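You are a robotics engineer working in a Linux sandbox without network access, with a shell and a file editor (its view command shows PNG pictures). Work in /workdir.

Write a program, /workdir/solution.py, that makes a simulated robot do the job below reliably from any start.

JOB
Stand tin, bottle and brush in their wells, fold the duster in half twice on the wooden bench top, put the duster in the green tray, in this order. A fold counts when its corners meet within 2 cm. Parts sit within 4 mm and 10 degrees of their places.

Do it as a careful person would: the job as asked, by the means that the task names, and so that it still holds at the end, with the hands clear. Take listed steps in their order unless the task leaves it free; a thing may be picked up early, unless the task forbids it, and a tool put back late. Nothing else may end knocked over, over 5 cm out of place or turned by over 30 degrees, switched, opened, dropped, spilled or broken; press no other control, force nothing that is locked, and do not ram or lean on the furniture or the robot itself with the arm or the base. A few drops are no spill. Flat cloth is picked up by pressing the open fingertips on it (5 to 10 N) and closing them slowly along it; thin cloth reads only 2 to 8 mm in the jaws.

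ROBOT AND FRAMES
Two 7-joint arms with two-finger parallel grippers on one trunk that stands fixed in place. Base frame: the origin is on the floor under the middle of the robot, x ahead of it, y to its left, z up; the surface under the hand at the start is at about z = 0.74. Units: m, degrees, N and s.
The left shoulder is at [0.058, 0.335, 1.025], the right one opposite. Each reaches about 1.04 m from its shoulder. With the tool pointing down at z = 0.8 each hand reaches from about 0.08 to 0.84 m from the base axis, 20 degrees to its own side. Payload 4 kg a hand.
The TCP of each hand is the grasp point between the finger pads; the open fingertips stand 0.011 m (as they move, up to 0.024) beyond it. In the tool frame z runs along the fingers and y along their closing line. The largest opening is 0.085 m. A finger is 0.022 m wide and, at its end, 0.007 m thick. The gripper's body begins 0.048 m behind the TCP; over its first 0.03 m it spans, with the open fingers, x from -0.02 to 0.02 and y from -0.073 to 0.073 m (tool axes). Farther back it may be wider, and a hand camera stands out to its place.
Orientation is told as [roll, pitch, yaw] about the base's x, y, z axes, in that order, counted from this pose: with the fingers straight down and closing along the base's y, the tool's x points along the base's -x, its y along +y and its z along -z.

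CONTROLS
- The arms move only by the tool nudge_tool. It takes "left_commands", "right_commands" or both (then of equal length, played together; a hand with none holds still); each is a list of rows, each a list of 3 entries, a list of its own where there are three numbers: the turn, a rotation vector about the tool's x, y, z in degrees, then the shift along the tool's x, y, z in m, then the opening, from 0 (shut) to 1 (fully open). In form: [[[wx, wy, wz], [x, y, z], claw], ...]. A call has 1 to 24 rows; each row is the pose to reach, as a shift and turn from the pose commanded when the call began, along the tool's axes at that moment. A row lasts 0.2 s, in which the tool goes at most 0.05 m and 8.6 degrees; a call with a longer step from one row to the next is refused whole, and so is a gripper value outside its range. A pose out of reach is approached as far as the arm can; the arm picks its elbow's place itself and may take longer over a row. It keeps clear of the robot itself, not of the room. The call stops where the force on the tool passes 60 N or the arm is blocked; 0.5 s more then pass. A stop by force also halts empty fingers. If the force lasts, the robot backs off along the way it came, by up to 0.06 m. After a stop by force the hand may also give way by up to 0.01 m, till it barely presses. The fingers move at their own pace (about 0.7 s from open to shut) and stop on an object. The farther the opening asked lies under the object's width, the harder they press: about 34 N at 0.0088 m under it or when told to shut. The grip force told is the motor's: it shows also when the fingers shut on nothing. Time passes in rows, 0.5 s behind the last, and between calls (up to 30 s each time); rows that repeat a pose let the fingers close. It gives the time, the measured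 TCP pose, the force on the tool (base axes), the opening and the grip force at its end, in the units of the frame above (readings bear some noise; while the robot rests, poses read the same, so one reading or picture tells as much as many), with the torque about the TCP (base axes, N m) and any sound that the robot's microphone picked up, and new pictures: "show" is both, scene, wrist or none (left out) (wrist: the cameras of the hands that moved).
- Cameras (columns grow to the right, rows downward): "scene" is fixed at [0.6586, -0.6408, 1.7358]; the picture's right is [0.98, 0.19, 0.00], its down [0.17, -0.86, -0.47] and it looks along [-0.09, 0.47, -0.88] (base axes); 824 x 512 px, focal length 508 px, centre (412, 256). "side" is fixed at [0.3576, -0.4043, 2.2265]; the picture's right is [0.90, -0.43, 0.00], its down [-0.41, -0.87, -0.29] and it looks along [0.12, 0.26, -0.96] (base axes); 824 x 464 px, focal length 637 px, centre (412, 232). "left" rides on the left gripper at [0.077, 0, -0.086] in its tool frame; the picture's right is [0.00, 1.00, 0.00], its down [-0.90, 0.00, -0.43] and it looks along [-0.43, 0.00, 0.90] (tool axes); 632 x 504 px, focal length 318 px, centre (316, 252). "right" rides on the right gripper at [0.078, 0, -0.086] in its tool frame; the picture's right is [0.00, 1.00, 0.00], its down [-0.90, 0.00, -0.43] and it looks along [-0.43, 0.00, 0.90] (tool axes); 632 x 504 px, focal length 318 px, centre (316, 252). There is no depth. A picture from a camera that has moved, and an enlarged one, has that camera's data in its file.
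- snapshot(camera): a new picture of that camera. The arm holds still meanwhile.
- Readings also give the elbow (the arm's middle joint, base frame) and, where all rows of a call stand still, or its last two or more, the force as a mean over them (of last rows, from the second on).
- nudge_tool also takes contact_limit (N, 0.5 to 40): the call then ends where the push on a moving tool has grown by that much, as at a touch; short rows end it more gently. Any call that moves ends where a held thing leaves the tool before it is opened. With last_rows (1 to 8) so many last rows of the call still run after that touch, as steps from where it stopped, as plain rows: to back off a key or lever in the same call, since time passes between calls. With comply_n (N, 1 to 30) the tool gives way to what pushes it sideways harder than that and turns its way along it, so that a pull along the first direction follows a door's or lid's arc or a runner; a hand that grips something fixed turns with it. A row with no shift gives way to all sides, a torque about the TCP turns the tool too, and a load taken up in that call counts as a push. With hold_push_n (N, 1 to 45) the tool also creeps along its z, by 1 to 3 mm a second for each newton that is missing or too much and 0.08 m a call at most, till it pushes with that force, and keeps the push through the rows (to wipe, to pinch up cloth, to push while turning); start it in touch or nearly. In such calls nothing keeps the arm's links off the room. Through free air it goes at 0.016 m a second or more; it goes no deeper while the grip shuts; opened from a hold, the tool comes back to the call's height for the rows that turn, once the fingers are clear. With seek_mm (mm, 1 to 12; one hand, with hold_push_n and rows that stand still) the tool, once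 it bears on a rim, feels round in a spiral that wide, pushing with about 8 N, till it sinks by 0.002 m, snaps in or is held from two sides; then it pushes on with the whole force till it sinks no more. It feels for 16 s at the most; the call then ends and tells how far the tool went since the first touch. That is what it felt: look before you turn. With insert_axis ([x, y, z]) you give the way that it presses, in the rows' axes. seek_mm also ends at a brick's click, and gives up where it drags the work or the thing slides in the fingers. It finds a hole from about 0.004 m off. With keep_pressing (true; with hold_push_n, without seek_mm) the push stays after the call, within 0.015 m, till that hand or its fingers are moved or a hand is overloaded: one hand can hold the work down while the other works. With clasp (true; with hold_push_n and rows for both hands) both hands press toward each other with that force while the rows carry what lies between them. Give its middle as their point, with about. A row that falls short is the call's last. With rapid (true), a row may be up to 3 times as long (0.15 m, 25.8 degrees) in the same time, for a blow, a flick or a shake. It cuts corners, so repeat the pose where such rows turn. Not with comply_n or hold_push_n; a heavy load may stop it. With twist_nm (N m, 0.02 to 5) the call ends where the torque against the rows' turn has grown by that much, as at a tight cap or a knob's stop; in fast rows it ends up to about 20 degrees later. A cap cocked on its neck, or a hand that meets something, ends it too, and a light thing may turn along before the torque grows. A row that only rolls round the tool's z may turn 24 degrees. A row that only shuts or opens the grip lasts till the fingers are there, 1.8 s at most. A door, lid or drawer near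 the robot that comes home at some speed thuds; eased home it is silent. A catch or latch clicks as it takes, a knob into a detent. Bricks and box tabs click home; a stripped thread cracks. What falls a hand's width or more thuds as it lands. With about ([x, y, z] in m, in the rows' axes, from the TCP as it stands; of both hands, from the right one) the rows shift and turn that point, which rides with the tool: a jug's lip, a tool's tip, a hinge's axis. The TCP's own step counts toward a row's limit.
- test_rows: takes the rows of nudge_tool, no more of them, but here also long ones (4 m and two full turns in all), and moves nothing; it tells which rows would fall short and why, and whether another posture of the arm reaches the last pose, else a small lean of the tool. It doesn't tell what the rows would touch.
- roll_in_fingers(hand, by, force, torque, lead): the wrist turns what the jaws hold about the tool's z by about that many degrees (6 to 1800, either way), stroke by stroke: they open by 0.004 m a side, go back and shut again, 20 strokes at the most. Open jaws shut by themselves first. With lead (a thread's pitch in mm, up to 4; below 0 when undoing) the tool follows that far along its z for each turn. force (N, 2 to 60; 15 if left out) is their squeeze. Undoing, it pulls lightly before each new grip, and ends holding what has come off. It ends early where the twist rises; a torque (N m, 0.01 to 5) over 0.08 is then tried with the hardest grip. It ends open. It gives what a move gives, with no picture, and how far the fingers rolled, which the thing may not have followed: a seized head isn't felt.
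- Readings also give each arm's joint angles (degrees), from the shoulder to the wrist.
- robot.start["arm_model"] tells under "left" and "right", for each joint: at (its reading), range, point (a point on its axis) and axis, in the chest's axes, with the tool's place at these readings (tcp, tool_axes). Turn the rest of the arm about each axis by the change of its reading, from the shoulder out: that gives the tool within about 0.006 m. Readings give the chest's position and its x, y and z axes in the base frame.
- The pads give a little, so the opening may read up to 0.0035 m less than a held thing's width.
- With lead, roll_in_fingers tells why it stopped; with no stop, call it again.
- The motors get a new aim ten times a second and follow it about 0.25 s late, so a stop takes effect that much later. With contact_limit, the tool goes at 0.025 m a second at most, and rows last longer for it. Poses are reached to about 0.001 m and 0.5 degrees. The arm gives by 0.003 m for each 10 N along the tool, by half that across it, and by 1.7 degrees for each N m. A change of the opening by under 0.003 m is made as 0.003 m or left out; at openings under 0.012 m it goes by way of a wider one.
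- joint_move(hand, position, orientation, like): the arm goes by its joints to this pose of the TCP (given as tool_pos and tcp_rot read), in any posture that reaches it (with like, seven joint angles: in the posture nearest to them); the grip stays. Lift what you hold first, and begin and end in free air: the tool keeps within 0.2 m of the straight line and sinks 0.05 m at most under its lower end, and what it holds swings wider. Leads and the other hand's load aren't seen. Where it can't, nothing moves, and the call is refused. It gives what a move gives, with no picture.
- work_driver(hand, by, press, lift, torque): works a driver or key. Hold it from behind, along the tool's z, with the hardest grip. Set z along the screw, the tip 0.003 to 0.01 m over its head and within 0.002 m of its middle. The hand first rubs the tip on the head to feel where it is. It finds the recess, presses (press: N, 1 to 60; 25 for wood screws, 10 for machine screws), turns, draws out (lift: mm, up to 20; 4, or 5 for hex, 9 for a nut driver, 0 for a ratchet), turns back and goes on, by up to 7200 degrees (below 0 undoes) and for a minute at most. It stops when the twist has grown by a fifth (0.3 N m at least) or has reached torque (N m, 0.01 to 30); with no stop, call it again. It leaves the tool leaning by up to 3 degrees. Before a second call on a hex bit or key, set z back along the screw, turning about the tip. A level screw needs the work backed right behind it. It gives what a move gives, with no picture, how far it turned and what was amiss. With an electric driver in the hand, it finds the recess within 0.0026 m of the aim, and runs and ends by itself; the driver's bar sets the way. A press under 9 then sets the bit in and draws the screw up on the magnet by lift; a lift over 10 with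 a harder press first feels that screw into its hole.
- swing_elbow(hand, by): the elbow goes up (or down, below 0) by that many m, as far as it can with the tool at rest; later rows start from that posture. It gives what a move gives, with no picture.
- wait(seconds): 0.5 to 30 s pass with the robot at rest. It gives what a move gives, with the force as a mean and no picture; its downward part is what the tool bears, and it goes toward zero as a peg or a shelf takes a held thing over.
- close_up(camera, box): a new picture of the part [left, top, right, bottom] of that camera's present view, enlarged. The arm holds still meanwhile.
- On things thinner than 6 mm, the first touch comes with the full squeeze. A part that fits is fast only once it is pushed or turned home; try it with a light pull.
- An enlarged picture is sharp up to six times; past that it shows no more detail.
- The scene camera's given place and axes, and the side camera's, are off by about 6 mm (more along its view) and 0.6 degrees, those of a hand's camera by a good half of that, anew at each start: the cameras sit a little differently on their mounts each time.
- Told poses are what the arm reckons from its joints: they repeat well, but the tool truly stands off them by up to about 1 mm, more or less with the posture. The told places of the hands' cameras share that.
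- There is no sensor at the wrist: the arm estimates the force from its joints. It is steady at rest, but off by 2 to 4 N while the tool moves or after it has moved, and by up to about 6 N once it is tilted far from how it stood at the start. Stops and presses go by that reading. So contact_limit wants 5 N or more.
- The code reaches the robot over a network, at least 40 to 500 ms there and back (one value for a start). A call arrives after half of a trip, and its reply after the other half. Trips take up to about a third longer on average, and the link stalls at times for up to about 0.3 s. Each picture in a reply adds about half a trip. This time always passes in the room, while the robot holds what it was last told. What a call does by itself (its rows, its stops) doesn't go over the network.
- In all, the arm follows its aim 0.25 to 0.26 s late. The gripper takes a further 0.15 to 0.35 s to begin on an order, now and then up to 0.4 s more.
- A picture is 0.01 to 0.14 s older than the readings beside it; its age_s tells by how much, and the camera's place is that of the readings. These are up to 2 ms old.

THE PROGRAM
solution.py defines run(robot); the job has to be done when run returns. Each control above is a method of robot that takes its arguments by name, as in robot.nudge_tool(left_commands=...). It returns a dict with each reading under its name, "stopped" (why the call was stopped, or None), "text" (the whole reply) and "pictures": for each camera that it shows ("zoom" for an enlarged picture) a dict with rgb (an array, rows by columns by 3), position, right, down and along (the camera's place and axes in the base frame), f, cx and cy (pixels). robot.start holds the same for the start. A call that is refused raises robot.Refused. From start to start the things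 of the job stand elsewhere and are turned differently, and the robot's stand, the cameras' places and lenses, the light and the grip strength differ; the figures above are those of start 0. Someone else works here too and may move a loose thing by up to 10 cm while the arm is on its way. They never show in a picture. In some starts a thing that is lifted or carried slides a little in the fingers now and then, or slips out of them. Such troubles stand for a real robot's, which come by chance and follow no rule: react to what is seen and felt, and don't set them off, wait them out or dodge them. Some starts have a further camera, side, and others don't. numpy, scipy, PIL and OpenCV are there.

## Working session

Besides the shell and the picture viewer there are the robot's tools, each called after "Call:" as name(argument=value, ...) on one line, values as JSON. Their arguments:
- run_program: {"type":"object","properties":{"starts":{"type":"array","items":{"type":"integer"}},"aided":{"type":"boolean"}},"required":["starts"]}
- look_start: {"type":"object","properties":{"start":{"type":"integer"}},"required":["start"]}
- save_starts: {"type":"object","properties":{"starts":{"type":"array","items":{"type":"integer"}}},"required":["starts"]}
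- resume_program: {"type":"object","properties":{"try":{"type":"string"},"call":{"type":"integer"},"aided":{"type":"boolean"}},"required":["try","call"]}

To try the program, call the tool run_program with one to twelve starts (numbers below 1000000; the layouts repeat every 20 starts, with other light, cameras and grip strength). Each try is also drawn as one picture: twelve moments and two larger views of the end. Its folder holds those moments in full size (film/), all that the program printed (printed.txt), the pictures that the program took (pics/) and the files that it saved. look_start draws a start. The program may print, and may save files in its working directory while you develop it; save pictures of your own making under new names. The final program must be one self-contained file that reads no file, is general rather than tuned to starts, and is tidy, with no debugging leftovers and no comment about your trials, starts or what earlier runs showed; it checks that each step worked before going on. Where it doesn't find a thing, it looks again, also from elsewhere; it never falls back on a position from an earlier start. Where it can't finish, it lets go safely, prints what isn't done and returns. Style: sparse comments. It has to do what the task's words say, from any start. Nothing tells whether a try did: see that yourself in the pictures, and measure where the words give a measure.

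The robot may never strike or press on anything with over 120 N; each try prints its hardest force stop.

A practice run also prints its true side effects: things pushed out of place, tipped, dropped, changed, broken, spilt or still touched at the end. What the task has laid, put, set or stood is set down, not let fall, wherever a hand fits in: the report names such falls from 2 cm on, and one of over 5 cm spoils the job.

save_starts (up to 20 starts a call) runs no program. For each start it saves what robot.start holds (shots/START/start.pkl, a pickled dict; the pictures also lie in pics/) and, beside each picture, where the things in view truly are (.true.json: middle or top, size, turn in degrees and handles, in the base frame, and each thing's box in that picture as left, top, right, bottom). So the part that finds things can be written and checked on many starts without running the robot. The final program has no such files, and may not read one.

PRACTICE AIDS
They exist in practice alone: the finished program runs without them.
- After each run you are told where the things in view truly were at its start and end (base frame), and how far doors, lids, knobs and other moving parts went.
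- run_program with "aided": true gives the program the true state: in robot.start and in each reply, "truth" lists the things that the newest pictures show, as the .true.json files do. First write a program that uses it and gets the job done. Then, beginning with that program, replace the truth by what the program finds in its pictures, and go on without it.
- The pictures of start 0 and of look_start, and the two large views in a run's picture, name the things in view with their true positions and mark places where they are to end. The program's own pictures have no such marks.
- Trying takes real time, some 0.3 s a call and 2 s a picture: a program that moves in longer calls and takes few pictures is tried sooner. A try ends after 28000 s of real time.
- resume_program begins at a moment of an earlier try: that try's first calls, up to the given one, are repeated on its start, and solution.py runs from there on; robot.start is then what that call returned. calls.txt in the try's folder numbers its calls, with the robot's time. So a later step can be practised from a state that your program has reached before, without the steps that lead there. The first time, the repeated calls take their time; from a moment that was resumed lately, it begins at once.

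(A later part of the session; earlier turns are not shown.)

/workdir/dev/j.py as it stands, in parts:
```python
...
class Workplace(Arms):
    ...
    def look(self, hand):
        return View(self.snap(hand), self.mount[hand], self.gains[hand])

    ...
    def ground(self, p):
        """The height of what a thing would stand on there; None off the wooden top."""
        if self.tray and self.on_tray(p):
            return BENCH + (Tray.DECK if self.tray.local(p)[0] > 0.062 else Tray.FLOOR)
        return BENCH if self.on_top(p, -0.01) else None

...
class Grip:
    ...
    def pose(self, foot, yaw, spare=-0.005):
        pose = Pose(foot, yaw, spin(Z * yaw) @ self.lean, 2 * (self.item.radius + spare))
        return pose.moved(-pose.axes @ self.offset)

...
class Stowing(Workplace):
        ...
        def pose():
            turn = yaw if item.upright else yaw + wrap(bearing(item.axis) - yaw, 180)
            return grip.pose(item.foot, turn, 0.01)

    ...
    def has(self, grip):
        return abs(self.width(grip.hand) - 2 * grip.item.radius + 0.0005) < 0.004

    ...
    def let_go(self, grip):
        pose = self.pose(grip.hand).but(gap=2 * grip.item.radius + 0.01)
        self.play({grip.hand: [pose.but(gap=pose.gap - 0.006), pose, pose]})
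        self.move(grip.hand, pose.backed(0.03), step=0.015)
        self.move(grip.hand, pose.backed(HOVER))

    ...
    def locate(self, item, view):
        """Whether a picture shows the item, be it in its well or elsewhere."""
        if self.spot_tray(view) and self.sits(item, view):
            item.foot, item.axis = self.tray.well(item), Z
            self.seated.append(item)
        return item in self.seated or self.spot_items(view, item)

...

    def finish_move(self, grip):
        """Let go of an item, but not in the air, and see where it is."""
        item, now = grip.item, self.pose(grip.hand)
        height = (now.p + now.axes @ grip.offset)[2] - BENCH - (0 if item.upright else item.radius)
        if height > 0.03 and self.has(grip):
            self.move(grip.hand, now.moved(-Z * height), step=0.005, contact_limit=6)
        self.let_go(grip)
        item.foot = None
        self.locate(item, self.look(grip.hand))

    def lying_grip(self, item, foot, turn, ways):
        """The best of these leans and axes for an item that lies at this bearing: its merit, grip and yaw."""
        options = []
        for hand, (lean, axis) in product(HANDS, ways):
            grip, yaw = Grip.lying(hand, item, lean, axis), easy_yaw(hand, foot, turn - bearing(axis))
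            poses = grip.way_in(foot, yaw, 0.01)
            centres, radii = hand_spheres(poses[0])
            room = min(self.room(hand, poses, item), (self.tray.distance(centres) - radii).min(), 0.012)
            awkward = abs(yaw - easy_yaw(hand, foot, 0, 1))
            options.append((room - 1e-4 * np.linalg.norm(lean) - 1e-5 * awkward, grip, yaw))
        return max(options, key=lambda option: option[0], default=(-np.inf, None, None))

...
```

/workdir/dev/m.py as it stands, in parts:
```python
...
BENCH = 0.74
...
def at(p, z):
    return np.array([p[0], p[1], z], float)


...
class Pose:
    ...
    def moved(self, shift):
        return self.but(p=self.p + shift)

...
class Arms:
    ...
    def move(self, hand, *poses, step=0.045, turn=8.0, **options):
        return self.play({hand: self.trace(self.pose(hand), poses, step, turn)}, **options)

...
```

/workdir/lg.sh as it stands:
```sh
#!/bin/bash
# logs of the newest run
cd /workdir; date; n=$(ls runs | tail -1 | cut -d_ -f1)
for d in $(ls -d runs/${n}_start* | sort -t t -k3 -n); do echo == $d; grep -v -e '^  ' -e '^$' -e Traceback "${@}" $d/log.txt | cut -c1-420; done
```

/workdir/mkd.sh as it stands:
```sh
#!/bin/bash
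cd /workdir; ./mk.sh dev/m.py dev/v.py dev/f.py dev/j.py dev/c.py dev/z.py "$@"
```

```bash
cd /workdir && python3 - <<'E'
j=open('dev/j.py').read()
a=j.index("    def finish_move(self, grip):"); b=j.index("    def lying_grip(")
j=j[:a]+'''    def finish_move(self, grip):
        """Let go of an item, but not in the air, and see where it is."""
        item, now = grip.item, self.pose(grip.hand)
        foot = now.p + now.axes @ grip.offset
        height = foot[2] - BENCH - (0 if item.upright else item.radius)
        if height > 0.03 and self.has(grip):
            self.move(grip.hand, now.moved(-Z * height), step=0.005, contact_limit=6)
        self.let_go(grip)
        item.foot = at(foot, self.ground(foot) or BENCH)
        if not self.locate(item, self.look(grip.hand)):
            item.foot = None

'''+j[b:]
open('dev/j.py','w').write(j)
E
./mkd.sh dev/d.py; cat t20.py | head -30
```

```text
from ld import *
import numpy as np, cv2
g=use('m.py','v.py','f.py','j.py','c.py'); globals().update(g)
ims=[]
for s in range(20):
    T=things(s); b=np.array(T['wooden bench top']['top'][:2]); t=T['green tray']; tr=Tray(*t['centre'][:2],t['yaw'])
    im=np.full((260,330,3),255,np.uint8); P=lambda p:(int(165-p[1]*300),int(270-p[0]*300))
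    lo,hi=b-TOP_SIZE/2,b+TOP_SIZE/2
    cv2.rectangle(im,P(lo),P(hi),(100,160,200),-1)
    poly=lambda pts,c,th=-1: cv2.fillPoly(im,[np.int32([P(p) for p in pts])],c) if th<0 else cv2.polylines(im,[np.int32([P(p) for p in pts])],True,c,th)
    poly([tr.point([x*.1425,y*.1005,0]) for x,y in ((1,1),(1,-1),(-1,-1),(-1,1))],(60,140,60))
    for it in job_items(): cv2.circle(im,P(tr.well(it)),int(it.radius*300),(0,0,200),-1)
    poly(T['duster']['own_corners'],(200,100,30),1)
    cv2.putText(im,f"{s} b{b[0]:.2f},{b[1]:.2f} t{t['centre'][0]:.2f},{t['centre'][1]:.2f} {t['yaw']:.0f}",(4,250),0,0.45,(0,0,0),1)
    ims.append(im)
cv2.imwrite('v/m.png',np.vstack([np.hstack(ims[i:i+4]) for i in range(0,20,4)]))
```

Call:
run_program(starts=[435,436,437,438,443,445,448,449,451,452,454,459], aided=true)

```text
start 435: the program ran to its end; ended at 242 s after 136 calls; force stops 0; side effects: none; picture: runs/051_start435/film.png
truly, at the start (base frame, m): green tray middle [0.416, -0.207, 0.752], turned 16.0 degrees; polish tin middle [0.652, 0.248, 0.758], turned -96.0 degrees; oil bottle middle [0.379, 0.352, 0.789], turned 154.0 degrees; track brush middle [0.467, 0.287, 0.783], turned -165.0 degrees; duster middle [0.416, 0.105, 0.742], its own corners [[0.233, 0.234, 0.741], [0.285, -0.075, 0.741], [0.599, -0.02, 0.742], [0.545, 0.273, 0.741]], 98% lying open; wooden bench top top [0.461, 0.025, 0.74], turned 90.0 degrees; green tray top [0.377, -0.218, 0.744], turned 16.0 degrees; guide block middle [0.445, 0.505, 0.751], turned -90.0 degrees; guide block middle [0.515, 0.505, 0.751], turned -90.0 degrees; sash stile middle [0.515, 0.58, 0.8], turned -180.0 degrees; sash roller middle [0.42, 0.59, 0.758], turned -90.0 degrees; rivet carton middle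 [0.46, -0.46, 0.748], turned 0.0 degrees; sash stile middle [0.515, 0.665, 0.8], turned -180.0 degrees; roller carton middle [0.325, -0.46, 0.75], turned 0.0 degrees
truly, at the end (base frame, m): green tray middle [0.415, -0.208, 0.752], turned 16.0 degrees; polish tin middle [0.53, -0.238, 0.762], turned -73.0 degrees; oil bottle middle [0.51, -0.168, 0.793], turned 149.0 degrees; track brush middle [0.493, -0.112, 0.787], turned -135.0 degrees; duster middle [0.376, -0.215, 0.747], its own corners [[0.285, -0.156, 0.75], [0.287, -0.164, 0.745], [0.287, -0.156, 0.747], [0.291, -0.154, 0.749]], 26% lying open; wooden bench top top [0.461, 0.025, 0.74], turned 90.0 degrees; green tray top [0.377, -0.219, 0.744], turned 16.0 degrees; sash roller middle [0.42, 0.59, 0.758], turned -90.0 degrees; sash stile middle [0.515, 0.58, 0.8], turned -180.0 degrees; guide block middle [0.445, 0.505, 0.751], turned -90.0 degrees; dust seal middle [0.34, 0.675, 0.752], turned -90.0 degrees; sash roller middle [0.42, 0.675, 0.758], turned -90.0 degrees; sash stile middle [0.515, 0.665, 0.8], turned -180.0 degrees; guide block middle [0.515, 0.505, 0.751], turned -90.0 degrees; roller rail middle [0.305, 0.875, 0.762], turned -90.0 degrees; roller carton middle [0.325, -0.46, 0.75], turned 0.0 degrees
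truly, parts that move: brown card box right front ear turns from 90 (shut) to 0 (open) degrees: -0 at the start, -0 to -0 on the way, -0 at the end; brown card box inner wall turns from 90 (shut) to 0 (open) degrees: -0 at the start, -0 to -0 on the way, -0 at the end; brown card box wall top turns from 90 (shut) to 0 (open) degrees: -0 at the start, -0 to -0 on the way, -0 at the end; brown card box front wall turns from 90 (shut) to 0 (open) degrees: -0 at the start, -0 to -0 on the way, -0 at the end; brown card box right side turns from 90 (shut) to 0 (open) degrees: 0 at the start, 0 to 0 on the way, 0 at the end; brown card box left front ear turns from 90 (shut) to 0 (open) degrees: -0 at the start, -0 to -0 on the way, -0 at the end

start 436: the program ran to its end; ended at 231 s after 131 calls; force stops 0; side effects: none; picture: runs/051_start436/film.png
truly, at the start (base frame, m): green tray middle [0.56, -0.395, 0.752], turned -7.0 degrees; polish tin middle [0.482, 0.17, 0.758], turned 33.0 degrees; oil bottle middle [0.736, -0.04, 0.789], turned -109.0 degrees; track brush middle [0.69, 0.156, 0.783], turned -106.0 degrees; duster middle [0.515, -0.06, 0.742], its own corners [[0.331, 0.067, 0.741], [0.386, -0.241, 0.741], [0.699, -0.183, 0.742], [0.643, 0.11, 0.741]], 98% lying open; wooden bench top top [0.562, -0.125, 0.74], turned 90.0 degrees; green tray top [0.521, -0.39, 0.744], turned -7.0 degrees; rivet carton middle [0.56, -0.61, 0.748], turned 0.0 degrees; roller carton middle [0.425, -0.61, 0.75], turned 0.0 degrees; brown card box inner wall middle [0.515, -0.721, 0.741], turned to -0.0 degrees (shut 90.0, open 0.0); guide block middle [0.545, 0.355, 0.751], turned -90.0 degrees; brown card box wall top middle [0.515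, -0.75, 0.741], turned to -0.0 degrees (shut 90.0, open 0.0); guide block middle [0.615, 0.355, 0.751], turned -90.0 degrees; brown card box front wall middle [0.515, -0.78, 0.741], turned to -0.0 degrees (shut 90.0, open 0.0); sash stile middle [0.615, 0.43, 0.8], turned -180.0 degrees; brown card box left front ear middle [0.628, -0.781, 0.741], turned to -0.0 degrees (shut 90.0, open 0.0)
truly, at the end (base frame, m): green tray middle [0.56, -0.395, 0.752], turned -7.0 degrees; polish tin middle [0.655, -0.468, 0.762], turned 30.0 degrees; oil bottle middle [0.663, -0.397, 0.793], turned -110.0 degrees; track brush middle [0.67, -0.338, 0.787], turned 171.0 degrees; duster middle [0.519, -0.387, 0.748], its own corners [[0.453, -0.302, 0.75], [0.453, -0.305, 0.745], [0.453, -0.302, 0.747], [0.459, -0.302, 0.749]], 26% lying open; wooden bench top top [0.562, -0.125, 0.74], turned 90.0 degrees; green tray top [0.521, -0.39, 0.744], turned -7.0 degrees; dust seal middle [0.44, 0.525, 0.752], turned -90.0 degrees; roller rail middle [0.405, 0.725, 0.762], turned -90.0 degrees; sash roller middle [0.52, 0.525, 0.758], turned -90.0 degrees; sash roller middle [0.52, 0.44, 0.758], turned -90.0 degrees; sash stile middle [0.615, 0.515, 0.8], turned -180.0 degrees; sash stile middle [0.615, 0.43, 0.8], turned -180.0 degrees; guide block middle [0.545, 0.355, 0.751], turned -90.0 degrees; roller carton middle [0.425, -0.61, 0.75], turned 0.0 degrees; rivet carton middle [0.56, -0.61, 0.748], turned 0.0 degrees
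truly, parts that move: brown card box inner wall turns from 90 (shut) to 0 (open) degrees: -0 at the start, -0 to -0 on the way, -0 at the end; brown card box wall top turns from 90 (shut) to 0 (open) degrees: -0 at the start, -0 to -0 on the way, -0 at the end; brown card box front wall turns from 90 (shut) to 0 (open) degrees: -0 at the start, -0 to -0 on the way, -0 at the end; brown card box left front ear turns from 90 (shut) to 0 (open) degrees: -0 at the start, -0 to -0 on the way, -0 at the end; brown card box right front ear turns from 90 (shut) to 0 (open) degrees: -0 at the start, -0 to -0 on the way, -0 at the end; brown card box right side turns from 90 (shut) to 0 (open) degrees: 0 at the start, 0 to 0 on the way, 0 at the end

start 437: the program ran to its end; ended at 237 s after 141 calls; force stops 0; side effects: none; picture: runs/051_start437/film.png
truly, at the start (base frame, m): green tray middle [0.533, -0.279, 0.752], turned -21.0 degrees; polish tin middle [0.543, 0.279, 0.758], turned 126.0 degrees; oil bottle middle [0.742, 0.243, 0.789], turned -64.0 degrees; track brush middle [0.638, 0.269, 0.783], turned 138.0 degrees; duster middle [0.54, 0.06, 0.742], its own corners [[0.365, 0.199, 0.741], [0.398, -0.111, 0.741], [0.715, -0.076, 0.742], [0.679, 0.22, 0.741]], 98% lying open; wooden bench top top [0.562, -0.025, 0.74], turned 90.0 degrees; green tray top [0.496, -0.264, 0.744], turned -21.0 degrees; guide block middle [0.545, 0.455, 0.751], turned -90.0 degrees; roller carton middle [0.425, -0.51, 0.75], turned 0.0 degrees; rivet carton middle [0.56, -0.51, 0.748], turned 0.0 degrees; guide block middle [0.615, 0.455, 0.751], turned -90.0 degrees; sash stile middle [0.615, 0.53, 0.8], turned -180.0 degrees; sash roller middle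 [0.52, 0.54, 0.758], turned -90.0 degrees
truly, at the end (base frame, m): green tray middle [0.533, -0.28, 0.752], turned -21.0 degrees; polish tin middle [0.606, -0.375, 0.762], turned 130.0 degrees; oil bottle middle [0.632, -0.308, 0.793], turned -62.0 degrees; track brush middle [0.653, -0.252, 0.787], turned 23.0 degrees; duster middle [0.495, -0.258, 0.747], its own corners [[0.451, -0.161, 0.75], [0.451, -0.162, 0.745], [0.454, -0.159, 0.746], [0.459, -0.161, 0.749]], 27% lying open; wooden bench top top [0.562, -0.025, 0.74], turned 90.0 degrees; green tray top [0.495, -0.265, 0.744], turned -21.0 degrees; sash roller middle [0.52, 0.54, 0.758], turned -90.0 degrees; sash roller middle [0.52, 0.625, 0.758], turned -90.0 degrees; guide block middle [0.545, 0.455, 0.751], turned -90.0 degrees; sash stile middle [0.615, 0.53, 0.8], turned -180.0 degrees; sash stile middle [0.615, 0.615, 0.8], turned -180.0 degrees; guide block middle [0.615, 0.455, 0.751], turned -90.0 degrees; roller carton middle [0.425, -0.51, 0.75], turned 0.0 degrees; rivet carton middle [0.56, -0.51, 0.748], turned 0.0 degrees
truly, parts that move: brown card box inner wall turns from 90 (shut) to 0 (open) degrees: -0 at the start, -0 to -0 on the way, -0 at the end; brown card box wall top turns from 90 (shut) to 0 (open) degrees: -0 at the start, -0 to -0 on the way, -0 at the end; brown card box left front ear turns from 90 (shut) to 0 (open) degrees: -0 at the start, -0 to -0 on the way, -0 at the end; brown card box front wall turns from 90 (shut) to 0 (open) degrees: -0 at the start, -0 to -0 on the way, -0 at the end

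start 438: the program ran to its end; ended at 289 s after 143 calls; force stops 0; side effects: none; picture: runs/051_start438/film.png
truly, at the start (base frame, m): green tray middle [0.589, -0.331, 0.752], turned 150.0 degrees; polish tin middle [0.755, 0.189, 0.758], turned -116.0 degrees; oil bottle middle [0.536, 0.246, 0.789], turned -117.0 degrees; track brush middle [0.731, 0.027, 0.783], turned -98.0 degrees; duster middle [0.54, 0.01, 0.742], its own corners [[0.365, 0.149, 0.741], [0.398, -0.161, 0.741], [0.715, -0.126, 0.742], [0.68, 0.169, 0.741]], 98% lying open; wooden bench top top [0.561, -0.075, 0.74], turned 90.0 degrees; green tray top [0.624, -0.351, 0.744], turned 150.0 degrees; guide block middle [0.545, 0.405, 0.751], turned -90.0 degrees; guide block middle [0.615, 0.405, 0.751], turned -90.0 degrees; sash stile middle [0.615, 0.48, 0.8], turned -180.0 degrees; roller carton middle [0.425, -0.56, 0.75], turned 0.0 degrees; rivet carton middle [0.56, -0.56, 0.748], turned 0.0 degrees; sash roller middle [0.52, 0.49, 0.758], turned -90.0 degrees; sash stile middle [0.615, 0.565, 0.8], turned -180.0 degrees; sash roller middle [0.52, 0.575, 0.758], turned -90.0 degrees
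truly, at the end (base frame, m): green tray middle [0.59, -0.331, 0.752], turned 150.0 degrees; polish tin middle [0.534, -0.226, 0.762], turned -82.0 degrees; oil bottle middle [0.497, -0.288, 0.793], turned -113.0 degrees; track brush middle [0.467, -0.34, 0.787], turned -67.0 degrees; duster middle [0.579, 0.148, 0.749], its own corners [[0.515, 0.243, 0.741], [0.481, 0.19, 0.741], [0.614, 0.259, 0.741], [0.595, 0.263, 0.741]], 33% lying open; wooden bench top top [0.561, -0.075, 0.74], turned 90.0 degrees; green tray top [0.624, -0.351, 0.744], turned 150.0 degrees; roller carton middle [0.425, -0.56, 0.75], turned 0.0 degrees; brown card box right front ear middle [0.402, -0.731, 0.741], turned to -0.0 degrees (shut 90.0, open 0.0); brown card box inner wall middle [0.515, -0.671, 0.741], turned to -0.0 degrees (shut 90.0, open 0.0); rivet carton middle [0.56, -0.56, 0.748], turned 0.0 degrees; brown card box wall top middle [0.515, -0.7, 0.741], turned to -0.0 degrees (shut 90.0, open 0.0); brown card box front wall middle [0.515, -0.73, 0.741], turned to -0.0 degrees (shut 90.0, open 0.0); brown card box right side middle [0.402, -0.848, 0.741], turned to 0.0 degrees (shut 90.0, open 0.0); guide block middle [0.545, 0.405, 0.751], turned -90.0 degrees; guide block middle [0.615, 0.405, 0.751], turned -90.0 degrees
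truly, parts that move: brown card box inner wall turns from 90 (shut) to 0 (open) degrees: -0 at the start, -0 to -0 on the way, -0 at the end; brown card box right front ear turns from 90 (shut) to 0 (open) degrees: -0 at the start, -0 to -0 on the way, -0 at the end; brown card box wall top turns from 90 (shut) to 0 (open) degrees: -0 at the start, -0 to -0 on the way, -0 at the end; brown card box front wall turns from 90 (shut) to 0 (open) degrees: -0 at the start, -0 to -0 on the way, -0 at the end; brown card box right side turns from 90 (shut) to 0 (open) degrees: 0 at the start, 0 to 0 on the way, 0 at the end

start 443: the program ran to its end; ended at 302 s after 165 calls; force stops 0; side effects: none; picture: runs/051_start443/film.png
truly, at the start (base frame, m): green tray middle [0.577, -0.295, 0.752], turned -12.0 degrees; polish tin middle [0.646, 0.282, 0.758], turned -115.0 degrees; oil bottle middle [0.731, 0.179, 0.789], turned 66.0 degrees; track brush middle [0.555, 0.29, 0.783], turned -34.0 degrees; duster middle [0.511, 0.077, 0.742], its own corners [[0.344, 0.225, 0.741], [0.361, -0.087, 0.741], [0.679, -0.067, 0.742], [0.658, 0.23, 0.741]], 98% lying open; wooden bench top top [0.562, -0.025, 0.74], turned 90.0 degrees; green tray top [0.538, -0.286, 0.744], turned -12.0 degrees; roller carton middle [0.425, -0.51, 0.75], turned 0.0 degrees; guide block middle [0.545, 0.455, 0.751], turned -90.0 degrees; rivet carton middle [0.56, -0.51, 0.748], turned 0.0 degrees; guide block middle [0.615, 0.455, 0.751], turned -90.0 degrees; sash stile middle [0.615, 0.53, 0.8], turned -180.0 degrees; sash roller middle [0.52, 0.54, 0.758], turned -90.0 degrees; brown card box inner wall middle [0.515, -0.621, 0.741], turned to -0.0 degrees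 (shut 90.0, open 0.0)
truly, at the end (base frame, m): green tray middle [0.577, -0.288, 0.752], turned -12.0 degrees; polish tin middle [0.664, -0.369, 0.762], turned -158.0 degrees; oil bottle middle [0.679, -0.299, 0.793], turned 120.0 degrees; track brush middle [0.692, -0.242, 0.787], turned -148.0 degrees; duster middle [0.534, -0.273, 0.747], its own corners [[0.473, -0.185, 0.75], [0.478, -0.184, 0.745], [0.479, -0.182, 0.747], [0.481, -0.182, 0.749]], 27% lying open; wooden bench top top [0.562, -0.025, 0.74], turned 90.0 degrees; green tray top [0.538, -0.279, 0.744], turned -12.0 degrees; dust seal middle [0.44, 0.625, 0.752], turned -90.0 degrees; sash roller middle [0.52, 0.54, 0.758], turned -90.0 degrees; sash roller middle [0.52, 0.625, 0.758], turned -90.0 degrees; guide block middle [0.545, 0.455, 0.751], turned -90.0 degrees; sash stile middle [0.615, 0.53, 0.8], turned -180.0 degrees; sash stile middle [0.615, 0.615, 0.8], turned -180.0 degrees; roller rail middle [0.405, 0.825, 0.762], turned -90.0 degrees; guide block middle [0.615, 0.455, 0.751], turned -90.0 degrees; roller carton middle [0.425, -0.51, 0.75], turned 0.0 degrees
truly, parts that move: brown card box inner wall turns from 90 (shut) to 0 (open) degrees: -0 at the start, -0 to -0 on the way, -0 at the end; brown card box left front ear turns from 90 (shut) to 0 (open) degrees: -0 at the start, -0 to -0 on the way, -0 at the end; brown card box wall top turns from 90 (shut) to 0 (open) degrees: -0 at the start, -0 to -0 on the way, -0 at the end; brown card box front wall turns from 90 (shut) to 0 (open) degrees: -0 at the start, -0 to -0 on the way, -0 at the end; brown card box right front ear turns from 90 (shut) to 0 (open) degrees: -0 at the start, -0 to -0 on the way, -0 at the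 end; brown card box right side turns from 90 (shut) to 0 (open) degrees: 0 at the start, 0 to 0 on the way, 0 at the end

start 445: the program ran to its end; ended at 311 s after 164 calls; force stops 0; side effects: none; picture: runs/051_start445/film.png
truly, at the start (base frame, m): green tray middle [0.556, -0.173, 0.752], turned -87.0 degrees; polish tin middle [0.538, 0.388, 0.759], turned 87.0 degrees; oil bottle middle [0.658, 0.427, 0.789], turned 164.0 degrees; track brush middle [0.648, 0.346, 0.783], turned -78.0 degrees; duster middle [0.446, 0.209, 0.742], its own corners [[0.263, 0.336, 0.741], [0.317, 0.027, 0.741], [0.631, 0.085, 0.742], [0.577, 0.377, 0.741]], 98% lying open; wooden bench top top [0.461, 0.075, 0.74], turned 90.0 degrees; green tray top [0.554, -0.133, 0.744], turned -87.0 degrees; guide block middle [0.515, 0.555, 0.751], turned -90.0 degrees; guide block middle [0.445, 0.555, 0.751], turned -90.0 degrees; rivet carton middle [0.46, -0.41, 0.748], turned 0.0 degrees; sash stile middle [0.515, 0.63, 0.8], turned -180.0 degrees; roller carton middle [0.325, -0.41, 0.75], turned 0.0 degrees; sash roller middle [0.42, 0.64, 0.758], turned -90.0 degrees
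truly, at the end (base frame, m): green tray middle [0.555, -0.173, 0.752], turned -87.0 degrees; polish tin middle [0.498, -0.278, 0.762], turned 85.0 degrees; oil bottle middle [0.57, -0.274, 0.793], turned 167.0 degrees; track brush middle [0.631, -0.271, 0.787], turned 39.0 degrees; duster middle [0.55, -0.122, 0.747], its own corners [[0.466, -0.051, 0.75], [0.468, -0.059, 0.745], [0.469, -0.052, 0.746], [0.472, -0.051, 0.749]], 26% lying open; wooden bench top top [0.461, 0.075, 0.74], turned 90.0 degrees; green tray top [0.553, -0.134, 0.744], turned -87.0 degrees; guide block middle [0.445, 0.555, 0.751], turned -90.0 degrees; sash roller middle [0.42, 0.64, 0.758], turned -90.0 degrees; sash stile middle [0.515, 0.63, 0.8], turned -180.0 degrees; dust seal middle [0.34, 0.725, 0.752], turned -90.0 degrees; guide block middle [0.515, 0.555, 0.751], turned -90.0 degrees; sash roller middle [0.42, 0.725, 0.758], turned -90.0 degrees; sash stile middle [0.515, 0.715, 0.8], turned -180.0 degrees; rivet carton middle [0.46, -0.41, 0.748], turned 0.0 degrees; roller rail middle [0.305, 0.925, 0.762], turned -90.0 degrees
truly, parts that move: brown card box inner wall turns from 90 (shut) to 0 (open) degrees: -0 at the start, -0 to -0 on the way, -0 at the end; brown card box wall top turns from 90 (shut) to 0 (open) degrees: -0 at the start, -0 to -0 on the way, -0 at the end; brown card box left front ear turns from 90 (shut) to 0 (open) degrees: -0 at the start, -0 to -0 on the way, -0 at the end; brown card box front wall turns from 90 (shut) to 0 (open) degrees: -0 at the start, -0 to -0 on the way, -0 at the end; brown card box right front ear turns from 90 (shut) to 0 (open) degrees: -0 at the start, -0 to -0 on the way, -0 at the end; brown card box right side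 turns from 90 (shut) to 0 (open) degrees: 0 at the start, 0 to 0 on the way, 0 at the end

start 448: the program ran to its end; ended at 222 s after 129 calls; force stops 0; side effects: none; picture: runs/051_start448/film.png
truly, at the start (base frame, m): green tray middle [0.442, -0.254, 0.752], turned 33.0 degrees; polish tin middle [0.623, 0.298, 0.758], turned -136.0 degrees; oil bottle middle [0.293, 0.291, 0.789], turned 13.0 degrees; track brush middle [0.432, 0.289, 0.783], turned -174.0 degrees; duster middle [0.44, 0.11, 0.742], its own corners [[0.265, 0.249, 0.741], [0.298, -0.061, 0.741], [0.615, -0.026, 0.742], [0.579, 0.27, 0.741]], 98% lying open; wooden bench top top [0.461, 0.025, 0.74], turned 90.0 degrees; green tray top [0.408, -0.276, 0.744], turned 33.0 degrees; guide block middle [0.515, 0.505, 0.751], turned -90.0 degrees; guide block middle [0.445, 0.505, 0.751], turned -90.0 degrees; sash stile middle [0.515, 0.58, 0.8], turned -180.0 degrees; sash roller middle [0.42, 0.59, 0.758], turned -90.0 degrees; rivet carton middle [0.46, -0.46, 0.748], turned 0.0 degrees
truly, at the end (base frame, m): green tray middle [0.442, -0.253, 0.752], turned 33.0 degrees; polish tin middle [0.561, -0.248, 0.762], turned -135.0 degrees; oil bottle middle [0.521, -0.188, 0.793], turned 21.0 degrees; track brush middle [0.489, -0.14, 0.787], turned -128.0 degrees; duster middle [0.404, -0.273, 0.747], its own corners [[0.298, -0.247, 0.75], [0.303, -0.254, 0.745], [0.3, -0.244, 0.746], [0.303, -0.242, 0.749]], 27% lying open; wooden bench top top [0.461, 0.025, 0.74], turned 90.0 degrees; green tray top [0.408, -0.275, 0.744], turned 33.0 degrees; sash roller middle [0.42, 0.59, 0.758], turned -90.0 degrees; sash stile middle [0.515, 0.58, 0.8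], turned -180.0 degrees; guide block middle [0.445, 0.505, 0.751], turned -90.0 degrees; dust seal middle [0.34, 0.675, 0.752], turned -90.0 degrees; sash roller middle [0.42, 0.675, 0.758], turned -90.0 degrees; sash stile middle [0.515, 0.665, 0.8], turned -180.0 degrees; guide block middle [0.515, 0.505, 0.751], turned -90.0 degrees; roller carton middle [0.325, -0.46, 0.75], turned 0.0 degrees; rivet carton middle [0.46, -0.46, 0.748], turned 0.0 degrees
truly, parts that move: brown card box right front ear turns from 90 (shut) to 0 (open) degrees: -0 at the start, -0 to -0 on the way, -0 at the end; brown card box inner wall turns from 90 (shut) to 0 (open) degrees: -0 at the start, -0 to -0 on the way, -0 at the end; brown card box wall top turns from 90 (shut) to 0 (open) degrees: -0 at the start, -0 to -0 on the way, -0 at the end; brown card box front wall turns from 90 (shut) to 0 (open) degrees: -0 at the start, -0 to -0 on the way, -0 at the end; brown card box right side turns from 90 (shut) to 0 (open) degrees: 0 at the start, 0 to 0 on the way, 0 at the end; brown card box left front ear turns from 90 (shut) to 0 (open) degrees: -0 at the start, -0 to -0 on the way, -0 at the end

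start 449: the program ran to its end; ended at 274 s after 135 calls; force stops 0; side effects: none; picture: runs/051_start449/film.png
truly, at the start (base frame, m): green tray middle [0.503, -0.374, 0.752], turned 17.0 degrees; polish tin middle [0.578, 0.278, 0.758], turned -29.0 degrees; oil bottle middle [0.584, 0.155, 0.789], turned -88.0 degrees; track brush middle [0.673, 0.168, 0.783], turned -168.0 degrees; duster middle [0.49, -0.04, 0.742], its own corners [[0.315, 0.099, 0.741], [0.348, -0.211, 0.741], [0.665, -0.176, 0.742], [0.63, 0.119, 0.741]], 98% lying open; wooden bench top top [0.511, -0.125, 0.74], turned 90.0 degrees; green tray top [0.465, -0.386, 0.744], turned 17.0 degrees; guide block middle [0.495, 0.355, 0.751], turned -90.0 degrees; guide block middle [0.565, 0.355, 0.751], turned -90.0 degrees; sash stile middle [0.565, 0.43, 0.8], turned -180.0 degrees; sash roller middle [0.47, 0.44, 0.758], turned -90.0 degrees; sash stile middle [0.565, 0.515, 0.8], turned -180.0 degrees
truly, at the end (base frame, m): green tray middle [0.503, -0.372, 0.752], turned 18.0 degrees; polish tin middle [0.619, -0.4, 0.762], turned -25.0 degrees; oil bottle middle [0.597, -0.331, 0.793], turned -81.0 degrees; track brush middle [0.579, -0.274, 0.787], turned 119.0 degrees; duster middle [0.466, -0.379, 0.748], its own corners [[0.362, -0.34, 0.745], [0.377, -0.327, 0.745], [0.379, -0.319, 0.746], [0.382, -0.318, 0.749]], 28% lying open; wooden bench top top [0.511, -0.125, 0.74], turned 90.0 degrees; green tray top [0.465, -0.385, 0.744], turned 18.0 degrees; dust seal middle [0.39, 0.525, 0.752], turned -90.0 degrees; sash roller middle [0.47, 0.525, 0.758], turned -90.0 degrees; roller rail middle [0.355, 0.725, 0.762], turned -90.0 degrees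; sash roller middle [0.47, 0.44, 0.758], turned -90.0 degrees; sash stile middle [0.565, 0.515, 0.8], turned -180.0 degrees; sash stile middle [0.565, 0.43, 0.8], turned -180.0 degrees; guide block middle [0.495, 0.355, 0.751], turned -90.0 degrees; guide block middle [0.565, 0.355, 0.751], turned -90.0 degrees; roller carton middle [0.375, -0.61, 0.75], turned 0.0 degrees
truly, parts that move: brown card box left front ear turns from 90 (shut) to 0 (open) degrees: -0 at the start, -0 to -0 on the way, -0 at the end; brown card box right front ear turns from 90 (shut) to 0 (open) degrees: -0 at the start, -0 to -0 on the way, -0 at the end; brown card box front wall turns from 90 (shut) to 0 (open) degrees: -0 at the start, -0 to -0 on the way, -0 at the end; brown card box right side turns from 90 (shut) to 0 (open) degrees: 0 at the start, 0 to 0 on the way, 0 at the end

start 451: the program ran to its end; ended at 255 s after 149 calls; force stops 0; side effects: none; picture: runs/051_start451/film.png
truly, at the start (base frame, m): green tray middle [0.593, -0.261, 0.752], turned -25.0 degrees; polish tin middle [0.736, 0.301, 0.758], turned -75.0 degrees; oil bottle middle [0.497, 0.343, 0.789], turned 33.0 degrees; track brush middle [0.658, 0.37, 0.783], turned -75.0 degrees; duster middle [0.54, 0.11, 0.742], its own corners [[0.365, 0.249, 0.741], [0.398, -0.061, 0.741], [0.715, -0.026, 0.742], [0.679, 0.27, 0.741]], 98% lying open; wooden bench top top [0.561, 0.025, 0.74], turned 90.0 degrees; green tray top [0.556, -0.244, 0.744], turned -25.0 degrees; guide block middle [0.545, 0.505, 0.751], turned -90.0 degrees; guide block middle [0.615, 0.505, 0.751], turned -90.0 degrees; sash stile middle [0.615, 0.58, 0.8], turned -180.0 degrees; sash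 roller middle [0.52, 0.59, 0.758], turned -90.0 degrees; sash stile middle [0.615, 0.665, 0.8], turned -180.0 degrees; sash roller middle [0.52, 0.675, 0.758], turned -90.0 degrees; dust seal middle [0.44, 0.675, 0.752], turned -90.0 degrees
truly, at the end (base frame, m): green tray middle [0.593, -0.261, 0.752], turned -25.0 degrees; polish tin middle [0.659, -0.361, 0.762], turned -90.0 degrees; oil bottle middle [0.69, -0.294, 0.793], turned 27.0 degrees; track brush middle [0.715, -0.24, 0.787], turned 164.0 degrees; duster middle [0.56, -0.234, 0.747], its own corners [[0.529, -0.131, 0.75], [0.52, -0.137, 0.746], [0.529, -0.13, 0.747], [0.533, -0.132, 0.748]], 27% lying open; wooden bench top top [0.561, 0.025, 0.74], turned 90.0 degrees; green tray top [0.557, -0.244, 0.744], turned -25.0 degrees; dust seal middle [0.44, 0.675, 0.752], turned -90.0 degrees; sash roller middle [0.52, 0.59, 0.758], turned -90.0 degrees; guide block middle [0.545, 0.505, 0.751], turned -90.0 degrees; sash roller middle [0.52, 0.675, 0.758], turned -90.0 degrees; sash stile middle [0.615, 0.58, 0.8], turned -180.0 degrees; sash stile middle [0.615, 0.665, 0.8], turned -180.0 degrees; guide block middle [0.615, 0.505, 0.751], turned -90.0 degrees; rivet carton middle [0.56, -0.46, 0.748], turned 0.0 degrees; roller rail middle [0.405, 0.875, 0.762], turned -90.0 degrees
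truly, parts that move: brown card box inner wall turns from 90 (shut) to 0 (open) degrees: -0 at the start, -0 to -0 on the way, -0 at the end

start 452: the program ran to its end; ended at 232 s after 145 calls; force stops 0; side effects: none; picture: runs/051_start452/film.png
truly, at the start (base frame, m): green tray middle [0.578, -0.259, 0.752], turned -11.0 degrees; polish tin middle [0.668, 0.288, 0.758], turned -98.0 degrees; oil bottle middle [0.441, 0.335, 0.789], turned 40.0 degrees; track brush middle [0.632, 0.363, 0.783], turned 88.0 degrees; duster middle [0.549, 0.067, 0.742], its own corners [[0.375, 0.207, 0.741], [0.407, -0.104, 0.741], [0.724, -0.07, 0.742], [0.689, 0.227, 0.741]], 98% lying open; wooden bench top top [0.562, -0.025, 0.74], turned 90.0 degrees; green tray top [0.539, -0.251, 0.744], turned -11.0 degrees; guide block middle [0.545, 0.455, 0.751], turned -90.0 degrees; guide block middle [0.615, 0.455, 0.751], turned -90.0 degrees; sash stile middle [0.615, 0.53, 0.8], turned -180.0 degrees; sash roller middle [0.52, 0.54, 0.758], turned -90.0 degrees
truly, at the end (base frame, m): green tray middle [0.578, -0.259, 0.752], turned -11.0 degrees; polish tin middle [0.667, -0.338, 0.762], turned -94.0 degrees; oil bottle middle [0.681, -0.267, 0.793], turned 35.0 degrees; track brush middle [0.692, -0.208, 0.787], turned -22.0 degrees; duster middle [0.538, -0.246, 0.747], its own corners [[0.479, -0.156, 0.75], [0.478, -0.161, 0.745], [0.483, -0.152, 0.746], [0.491, -0.153, 0.749]], 27% lying open; wooden bench top top [0.562, -0.025, 0.74], turned 90.0 degrees; green tray top [0.539, -0.251, 0.744], turned -11.0 degrees; sash roller middle [0.52, 0.54, 0.758], turned -90.0 degrees; guide block middle [0.545, 0.455, 0.751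], turned -90.0 degrees; sash stile middle [0.615, 0.53, 0.8], turned -180.0 degrees; sash stile middle [0.615, 0.615, 0.8], turned -180.0 degrees; guide block middle [0.615, 0.455, 0.751], turned -90.0 degrees; roller carton middle [0.425, -0.51, 0.75], turned 0.0 degrees; rivet carton middle [0.56, -0.51, 0.748], turned 0.0 degrees
truly, parts that move: brown card box inner wall turns from 90 (shut) to 0 (open) degrees: -0 at the start, -0 to -0 on the way, -0 at the end; brown card box left front ear turns from 90 (shut) to 0 (open) degrees: -0 at the start, -0 to -0 on the way, -0 at the end; brown card box wall top turns from 90 (shut) to 0 (open) degrees: -0 at the start, -0 to -0 on the way, -0 at the end; brown card box front wall turns from 90 (shut) to 0 (open) degrees: -0 at the start, -0 to -0 on the way, -0 at the end; brown card box right side turns from 90 (shut) to 0 (open) degrees: 0 at the start, 0 to 0 on the way, 0 at the end

start 454: the program ran to its end; ended at 222 s after 114 calls; force stops 1, the hardest at 60 N; side effects: none; picture: runs/051_start454/film.png
truly, at the start (base frame, m): green tray middle [0.497, -0.319, 0.752], turned 3.0 degrees; polish tin middle [0.57, 0.221, 0.758], turned 159.0 degrees; oil bottle middle [0.461, 0.241, 0.789], turned 170.0 degrees; track brush middle [0.637, 0.117, 0.783], turned 143.0 degrees; duster middle [0.42, 0.019, 0.742], its own corners [[0.246, 0.16, 0.741], [0.278, -0.152, 0.741], [0.594, -0.118, 0.742], [0.56, 0.178, 0.741]], 98% lying open; wooden bench top top [0.462, -0.075, 0.74], turned 90.0 degrees; green tray top [0.457, -0.321, 0.744], turned 3.0 degrees; guide block middle [0.515, 0.405, 0.751], turned -90.0 degrees; guide block middle [0.445, 0.405, 0.751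], turned -90.0 degrees; sash stile middle [0.515, 0.48, 0.8], turned -180.0 degrees; sash roller middle [0.42, 0.49, 0.758], turned -90.0 degrees; sash stile middle [0.515, 0.565, 0.8], turned -180.0 degrees
truly, at the end (base frame, m): green tray middle [0.497, -0.319, 0.752], turned 3.0 degrees; polish tin middle [0.603, -0.375, 0.762], turned 168.0 degrees; oil bottle middle [0.599, -0.303, 0.793], turned 168.0 degrees; track brush middle [0.595, -0.243, 0.787], turned 94.0 degrees; duster middle [0.451, 0.112, 0.747], its own corners [[0.372, 0.169, 0.745], [0.376, 0.154, 0.741], [0.377, 0.165, 0.742], [0.383, 0.169, 0.744]], 18% lying open; wooden bench top top [0.462, -0.075, 0.74], turned 90.0 degrees; green tray top [0.457, -0.321, 0.744], turned 3.0 degrees; guide block middle [0.515, 0.405, 0.751], turned -90.0 degrees; guide block middle [0.445, 0.405, 0.751], turned -90.0 degrees; sash stile middle [0.515, 0.48, 0.8], turned -180.0 degrees; sash roller middle [0.42, 0.49, 0.758], turned -90.0 degrees

start 459: the program ran to its end; ended at 255 s after 165 calls; force stops 0; side effects: none; picture: runs/051_start459/film.png
truly, at the start (base frame, m): green tray middle [0.517, -0.289, 0.752], turned 8.0 degrees; polish tin middle [0.737, 0.274, 0.758], turned -163.0 degrees; oil bottle middle [0.587, 0.302, 0.789], turned 70.0 degrees; track brush middle [0.746, 0.182, 0.783], turned 177.0 degrees; duster middle [0.524, 0.049, 0.742], its own corners [[0.355, 0.195, 0.741], [0.376, -0.117, 0.741], [0.694, -0.093, 0.742], [0.669, 0.204, 0.741]], 98% lying open; wooden bench top top [0.562, -0.025, 0.74], turned 90.0 degrees; green tray top [0.478, -0.295, 0.744], turned 8.0 degrees; dust seal middle [0.44, 0.625, 0.752], turned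 -90.0 degrees; sash roller middle [0.52, 0.54, 0.758], turned -90.0 degrees; sash roller middle [0.52, 0.625, 0.758], turned -90.0 degrees; roller rail middle [0.405, 0.825, 0.762], turned -90.0 degrees; guide block middle [0.545, 0.455, 0.751], turned -90.0 degrees; sash stile middle [0.615, 0.615, 0.8], turned -180.0 degrees; sash stile middle [0.615, 0.53, 0.8], turned -180.0 degrees; rivet carton middle [0.56, -0.51, 0.748], turned 0.0 degrees; roller carton middle [0.425, -0.51, 0.75], turned 0.0 degrees
truly, at the end (base frame, m): green tray middle [0.518, -0.289, 0.752], turned 8.0 degrees; polish tin middle [0.627, -0.336, 0.762], turned 159.0 degrees; oil bottle middle [0.618, -0.264, 0.793], turned 66.0 degrees; track brush middle [0.609, -0.206, 0.787], turned 104.0 degrees; duster middle [0.478, -0.293, 0.748], its own corners [[0.391, -0.228, 0.75], [0.395, -0.229, 0.745], [0.396, -0.225, 0.746], [0.397, -0.226, 0.749]], 26% lying open; wooden bench top top [0.562, -0.025, 0.74], turned 90.0 degrees; green tray top [0.478, -0.295, 0.744], turned 8.0 degrees; dust seal middle [0.44, 0.625, 0.752], turned -90.0 degrees; sash roller middle [0.52, 0.54, 0.758], turned -90.0 degrees; sash roller middle [0.52, 0.625, 0.758], turned -90.0 degrees; guide block middle [0.545, 0.455, 0.751], turned -90.0 degrees; sash stile middle [0.615, 0.53, 0.8], turned -180.0 degrees; sash stile middle [0.615, 0.615, 0.8], turned -180.0 degrees; roller rail middle [0.405, 0.825, 0.762], turned -90.0 degrees; guide block middle [0.615, 0.455, 0.751], turned -90.0 degrees; roller carton middle [0.425, -0.51, 0.75], turned 0.0 degrees
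truly, parts that move: brown card box right front ear turns from 90 (shut) to 0 (open) degrees: -0 at the start, -0 to -0 on the way, -0 at the end; brown card box inner wall turns from 90 (shut) to 0 (open) degrees: -0 at the start, -0 to -0 on the way, -0 at the end; brown card box wall top turns from 90 (shut) to 0 (open) degrees: -0 at the start, -0 to -0 on the way, -0 at the end; brown card box front wall turns from 90 (shut) to 0 (open) degrees: -0 at the start, -0 to -0 on the way, -0 at the end; brown card box right side turns from 90 (shut) to 0 (open) degrees: 0 at the start, 0 to 0 on the way, 0 at the end; brown card box left front ear turns from 90 (shut) to 0 (open) degrees: -0 at the start, -0 to -0 on the way, -0 at the end
```

```bash
cd /workdir && ./lg.sh -e 'take True' -e 'let go seated' -e 'folds 0' -e ' 90) w' -e 'pinch w[0-9./]* top[0-9]*$' -e '^end' -e spread -e 'final True' -e 'folds 2 top' -e 'w8[45]\../'| sed -E 's/ top[0-9]+ / /; s/seen \[([^]]*)\]/seen \1/; s/J [-0-9 ]*w/w/' | cut -c1-170
```

```text
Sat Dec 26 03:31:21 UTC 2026
== runs/051_start435
63s unwind right
90s bottle touch 5 w34.0 inhand[-1.2  0.  14.3] tilt0 z4 well[-0.1  1.1]
122s brush touch 15 w21.6 inhand[-0.  -0.4  5.2] tilt2 z19 well[-1.6 -2.6]
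172s seen 158.2 319.2 0.98 yaw-0 folds 1 0-3(-6 2 1) 1-2(-1 0 2) len 319 317
aim left in 16.4 right in 18.9 top 22.4 along 1.6/0.7
191s pinch w3.6/4.0 0-3(-5 1 1) 1-2(-1 0 2) len 280 279
200s laid (400 160 -10) w3.6/4.0 MAX 13 0-3(-9 0 1) 1-2(-4 -9 -2) 3-2(4 1 2)
242s seen 163.3 165.9 0.97 yaw12 folds 2 intray [3.1 0.5] 90 MAX 11 0-3(-6 -2 1) 1-2(0 -8 -2) 3-2(4 2 2)
== runs/051_start436
67s bottle touch 4 w33.5 inhand[-1.2  0.4 15.8] tilt0 z4 well[0.6 0.3]
100s brush touch 15 w22.0 inhand[4.9 0.8 8. ] tilt0 z20 well[-0.7 -3.3]
154s seen 159. 320. 0.97 yaw0 folds 1 0-3(-7 2 1) 1-2(-2 0 2) len 319 317
aim left in 17.0 right in 18.6 top 23.1 along -0.1/-1.1
189s pinch w4.0/3.2 0-3(-7 -2 2) 1-2(-1 0 2) len 279 281
198s laid (490 0 -20) w4.4/3.2 MAX 15 0-3(-10 0 1) 1-2(-4 -8 -1) 3-2(8 0 3)
230s seen 164.3 164.2 0.96 yaw-7 folds 2 intray [1.3 0.6] 84 MAX 8 0-3(-6 0 1) 1-2(0 -3 -2) 3-2(6 0 2)
== runs/051_start437
169s seen 159.  320.9 0.97 yaw0 folds 1 0-3(-10 1 1) 1-2(-2 0 2) len 318 317
aim left in 17.6 right in 17.3 top 23.3 along -1.9/-2.3
192s pinch w3.5/3.8 0-3(-9 0 1) 1-2(-1 -1 2) len 282 281
201s laid (490 0 -20) w3.5/3.8 MAX 15 0-3(-6 2 1) 1-2(-5 -6 -1) 3-2(8 1 2)
236s seen 164.3 165.2 0.96 yaw-22 folds 2 intray [-0.3  2.6] 86 MAX 9 0-3(-8 0 1) 1-2(-3 -3 -1) 3-2(5 -2 3)
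== runs/051_start438
64s unwind right
94s bottle touch 17 w33.6 inhand[ 3.  -0.4 10.6] tilt1 z20 well[3.3 0.9]
134s brush touch 16 w22.0 inhand[ 2.4 -0.2  8.6] tilt1 z20 well[ 1.3 -2.2]
194s seen 159.5 321.6 0.97 yaw-0 folds 1 0-3(-7 4 1) 1-2(-5 1 1) len 319 316
aim left in 14.5 right in 19.6 top 25.6 along -4.8/-7.2
OFF 227s left 4 1 [559.  40. 786.] 180 [-10.  -0.] [ 27  58  -2  63  -3  68 -27] stopped in row 2 (left hand): the held thing left the tool;  stopped in row 2 (left hand)
OFF 227s right 5 1 [423.  39. 785.] -180 [20.  0.] [  27   52  -44  104   75   52 -114] stopped in row 2 (left hand): the held thing left the tool;  stopped in row 2 (lef
227s pinch w0.0/1.6 0-3(-16 -9 0) 1-2(-1 1 1) len 281 291
239s seen 161.5 308.9 0.94 yaw-2 folds 1 0-3(-17 -8 0) 1-2(-2 3 1) len 300 312
aim left in 24.0 right in 13.0 top 22.3 along -5.0/-1.7
270s pinch w3.2/2.4 0-3(-14 -6 0) 1-2(-1 3 1) len 269 280
280s laid (550 80 -10) w3.2/2.4 MAX 144 0-3(-80 -17 0) 1-2(-130 -63 0) 3-2(-19 4 0)
288s seen 186.1 226.8 0.73 yaw-27 folds None MAX 150 0-3(-80 -20 0) 1-2(-133 -69 0) 3-2(-19 4 0)
Stopped: the duster does not lie neatly. Not done: fold the duster twice, put the duster in the tray
== runs/051_start443
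77s bottle touch 19 w33.7 inhand[-11.1   0.7  26.8] tilt2 z4 well[ 1.2 -0.8]
105s bottle touch 19 w33.7 inhand[-10.6   0.1  27. ] tilt1 z4 well[-140.8   14.2]
109s bottle let go NOT SEATED w44.5 inhand[-11.5  -0.8 127.1] tilt0 z4 well[-141.8   14.2]
231s seen 158.5 320.4 0.97 yaw0 folds 1 0-3(-8 0 0) 1-2(-2 0 1) len 318 318
aim left in 16.8 right in 18.6 top 23.6 along -0.3/-0.3
254s pinch w3.6/3.2 0-3(-7 1 0) 1-2(-1 -1 2) len 286 284
265s laid (550 80 -10) w4.0/3.2 MAX 11 0-3(-11 -1 0) 1-2(-3 -7 -1) 3-2(3 0 3)
301s seen 167.  165.7 0.95 yaw-12 folds 2 intray [-3.2  2. ] 87 MAX 9 0-3(-8 -3 1) 1-2(-1 -2 -2) 3-2(2 0 2)
== runs/051_start445
36s tin CARRY True 50.0->49.5
74s bottle CARRY True 34.0->33.5
121s brush let go NOT SEATED w32.0 inhand[  5.6  -1.1 110.3] tilt0 z4 well[-78.4 141.1]
135s unwind left
154s unwind right
232s seen 158.3 320.  0.97 yaw-0 folds 1 0-3(-6 2 1) 1-2(-2 0 1) len 319 317
aim left in 17.9 right in 17.8 top 21.8 along -1.6/-2.5
267s pinch w6.7/6.0 0-3(-7 1 1) 1-2(-1 1 2) len 285 285
276s laid (460 200 0) w4.0/6.0 MAX 12 0-3(-10 -2 1) 1-2(-4 -8 -1) 3-2(3 1 3)
311s seen 164.2 165.1 0.97 yaw6 folds 2 intray [-10.6   0.3] 96 MAX 10 0-3(-6 0 1) 1-2(-1 -7 -1) 3-2(3 1 3)
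== runs/051_start448
138s seen 160.1 320.7 0.97 yaw-0 folds 1 0-3(-9 2 1) 1-2(-1 0 2) len 319 317
aim left in 17.5 right in 17.9 top 23.0 along -0.0/-0.9
172s pinch w3.3/3.7 0-3(-7 1 1) 1-2(-1 0 1) len 282 281
181s laid (400 160 -10) w3.7/4.1 MAX 15 0-3(-10 0 1) 1-2(-6 -10 -1) 3-2(4 0 3)
222s seen 165.1 166.9 0.96 yaw31 folds 2 intray [-0.7  1.2] 88 MAX 13 0-3(-5 -5 1) 1-2(3 -10 -1) 3-2(3 2 3)
== runs/051_start449
179s seen 160.  320.5 0.97 yaw-0 folds 1 0-3(-8 2 1) 1-2(-2 0 2) len 319 317
aim left in 18.6 right in 16.6 top 21.6 along 0.6/-0.3
217s pinch w3.7/3.9 0-3(-22 -17 0) 1-2(-1 -1 2) len 266 281
228s laid (460 40 -20) w3.7/3.9 MAX 17 0-3(-17 -2 0) 1-2(-6 -6 -1) 3-2(3 -2 3)
273s seen 179.6 171.1 0.91 yaw15 folds 2 intray [0.6 2.6] 93 MAX 30 0-3(-20 -22 -4) 1-2(-2 -8 -1) 3-2(3 1 3)
== runs/051_start451
72s bottle touch 6 w33.6 inhand[-2.7  0.1 15.6] tilt0 z4 well[0.3 0.8]
160s seen 158.9 323.2 0.97 yaw0 folds 1 0-3(-7 3 1) 1-2(-4 1 1) len 319 317
aim left in 15.8 right in 18.9 top 24.4 along 1.4/-0.6
190s pinch w3.2/3.2 0-3(-6 1 1) 1-2(-2 0 1) len 281 280
200s laid (580 160 0) w3.2/2.8 MAX 22 0-3(-6 1 2) 1-2(-8 -17 0) 3-2(4 1 2)
219s unwind right
254s seen 167.7 166.  0.95 yaw-27 folds 2 intray [1. 8.] 94 MAX 14 0-3(-4 1 2) 1-2(-9 -7 -1) 3-2(4 -2 1)
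== runs/051_start452
155s seen 158.8 320.3 0.98 yaw-0 folds 1 0-3(-8 1 1) 1-2(-1 -1 2) len 319 317
aim left in 18.0 right in 17.6 top 22.1 along -1.9/-1.8
185s pinch w3.6/2.8 0-3(-8 1 1) 1-2(-1 0 2) len 282 281
194s laid (520 80 -10) w3.6/3.1 MAX 26 0-3(-15 -7 0) 1-2(-8 -13 -1) 3-2(10 6 3)
231s seen 164.3 169.6 0.95 yaw-13 folds 2 intray [0.7 2. ] 89 MAX 16 0-3(-12 -3 1) 1-2(-5 -9 -1) 3-2(8 -1 3)
== runs/051_start454
115s brush touch 15 w21.9 inhand[ 3.9 -0.6  8.9] tilt2 z19 well[-0.1 -1.4]
169s seen 159.1 322.  0.98 yaw-0 folds 1 0-3(-8 1 1) 1-2(-3 0 2) len 319 318
aim left in 16.0 right in 17.3 top 22.8 along -0.6/-1.0
205s pinch w4.1/4.1 0-3(-9 -2 2) 1-2(-1 1 1) len 280 283
OFF 213s left 181 1 [527. -42. 775.] 180 [-10.   5.] [ 38  46  23  73 -14  76 -14] stopped in row 9 (left hand): the force on the tool passed i stops so far: 1, the harde
OFF 213s right 182 0 [389. -48. 772.] -180 [20. 20.] [  21   41  -53  112   82   38 -126] stopped in row 9 (left hand): the force on the tool passed i stops so far: 1, th
Stopped: the duster could not be laid down. Not done: fold the duster twice, put the duster in the tray
== runs/051_start459
48s tin touch 4 w49.5 inhand[-8.6  0.3 28.5] tilt0 z4 well[-145.5   39. ]
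52s tin let go NOT SEATED w60.1 inhand[ -9.3   0.  128.9] tilt0 z4 well[-145.5   39. ]
135s brush CARRY True 22.1->21.5
180s seen 158.5 318.5 0.98 yaw0 folds 1 0-3(-7 1 1) 1-2(-2 0 2) len 319 318
aim left in 16.6 right in 19.4 top 23.9 along -1.1/-1.6
210s pinch w3.3/4.3 0-3(-6 0 1) 1-2(-1 0 2) len 282 282
219s laid (490 0 -20) w3.6/4.0 MAX 12 0-3(-9 1 1) 1-2(-6 -6 -1) 3-2(-2 -2 3)
254s seen 165.6 163.3 0.97 yaw7 folds 2 intray [ 2.9 -1. ] 88 MAX 7 0-3(-6 -2 1) 1-2(-1 -4 -1) 3-2(1 -1 3)
```

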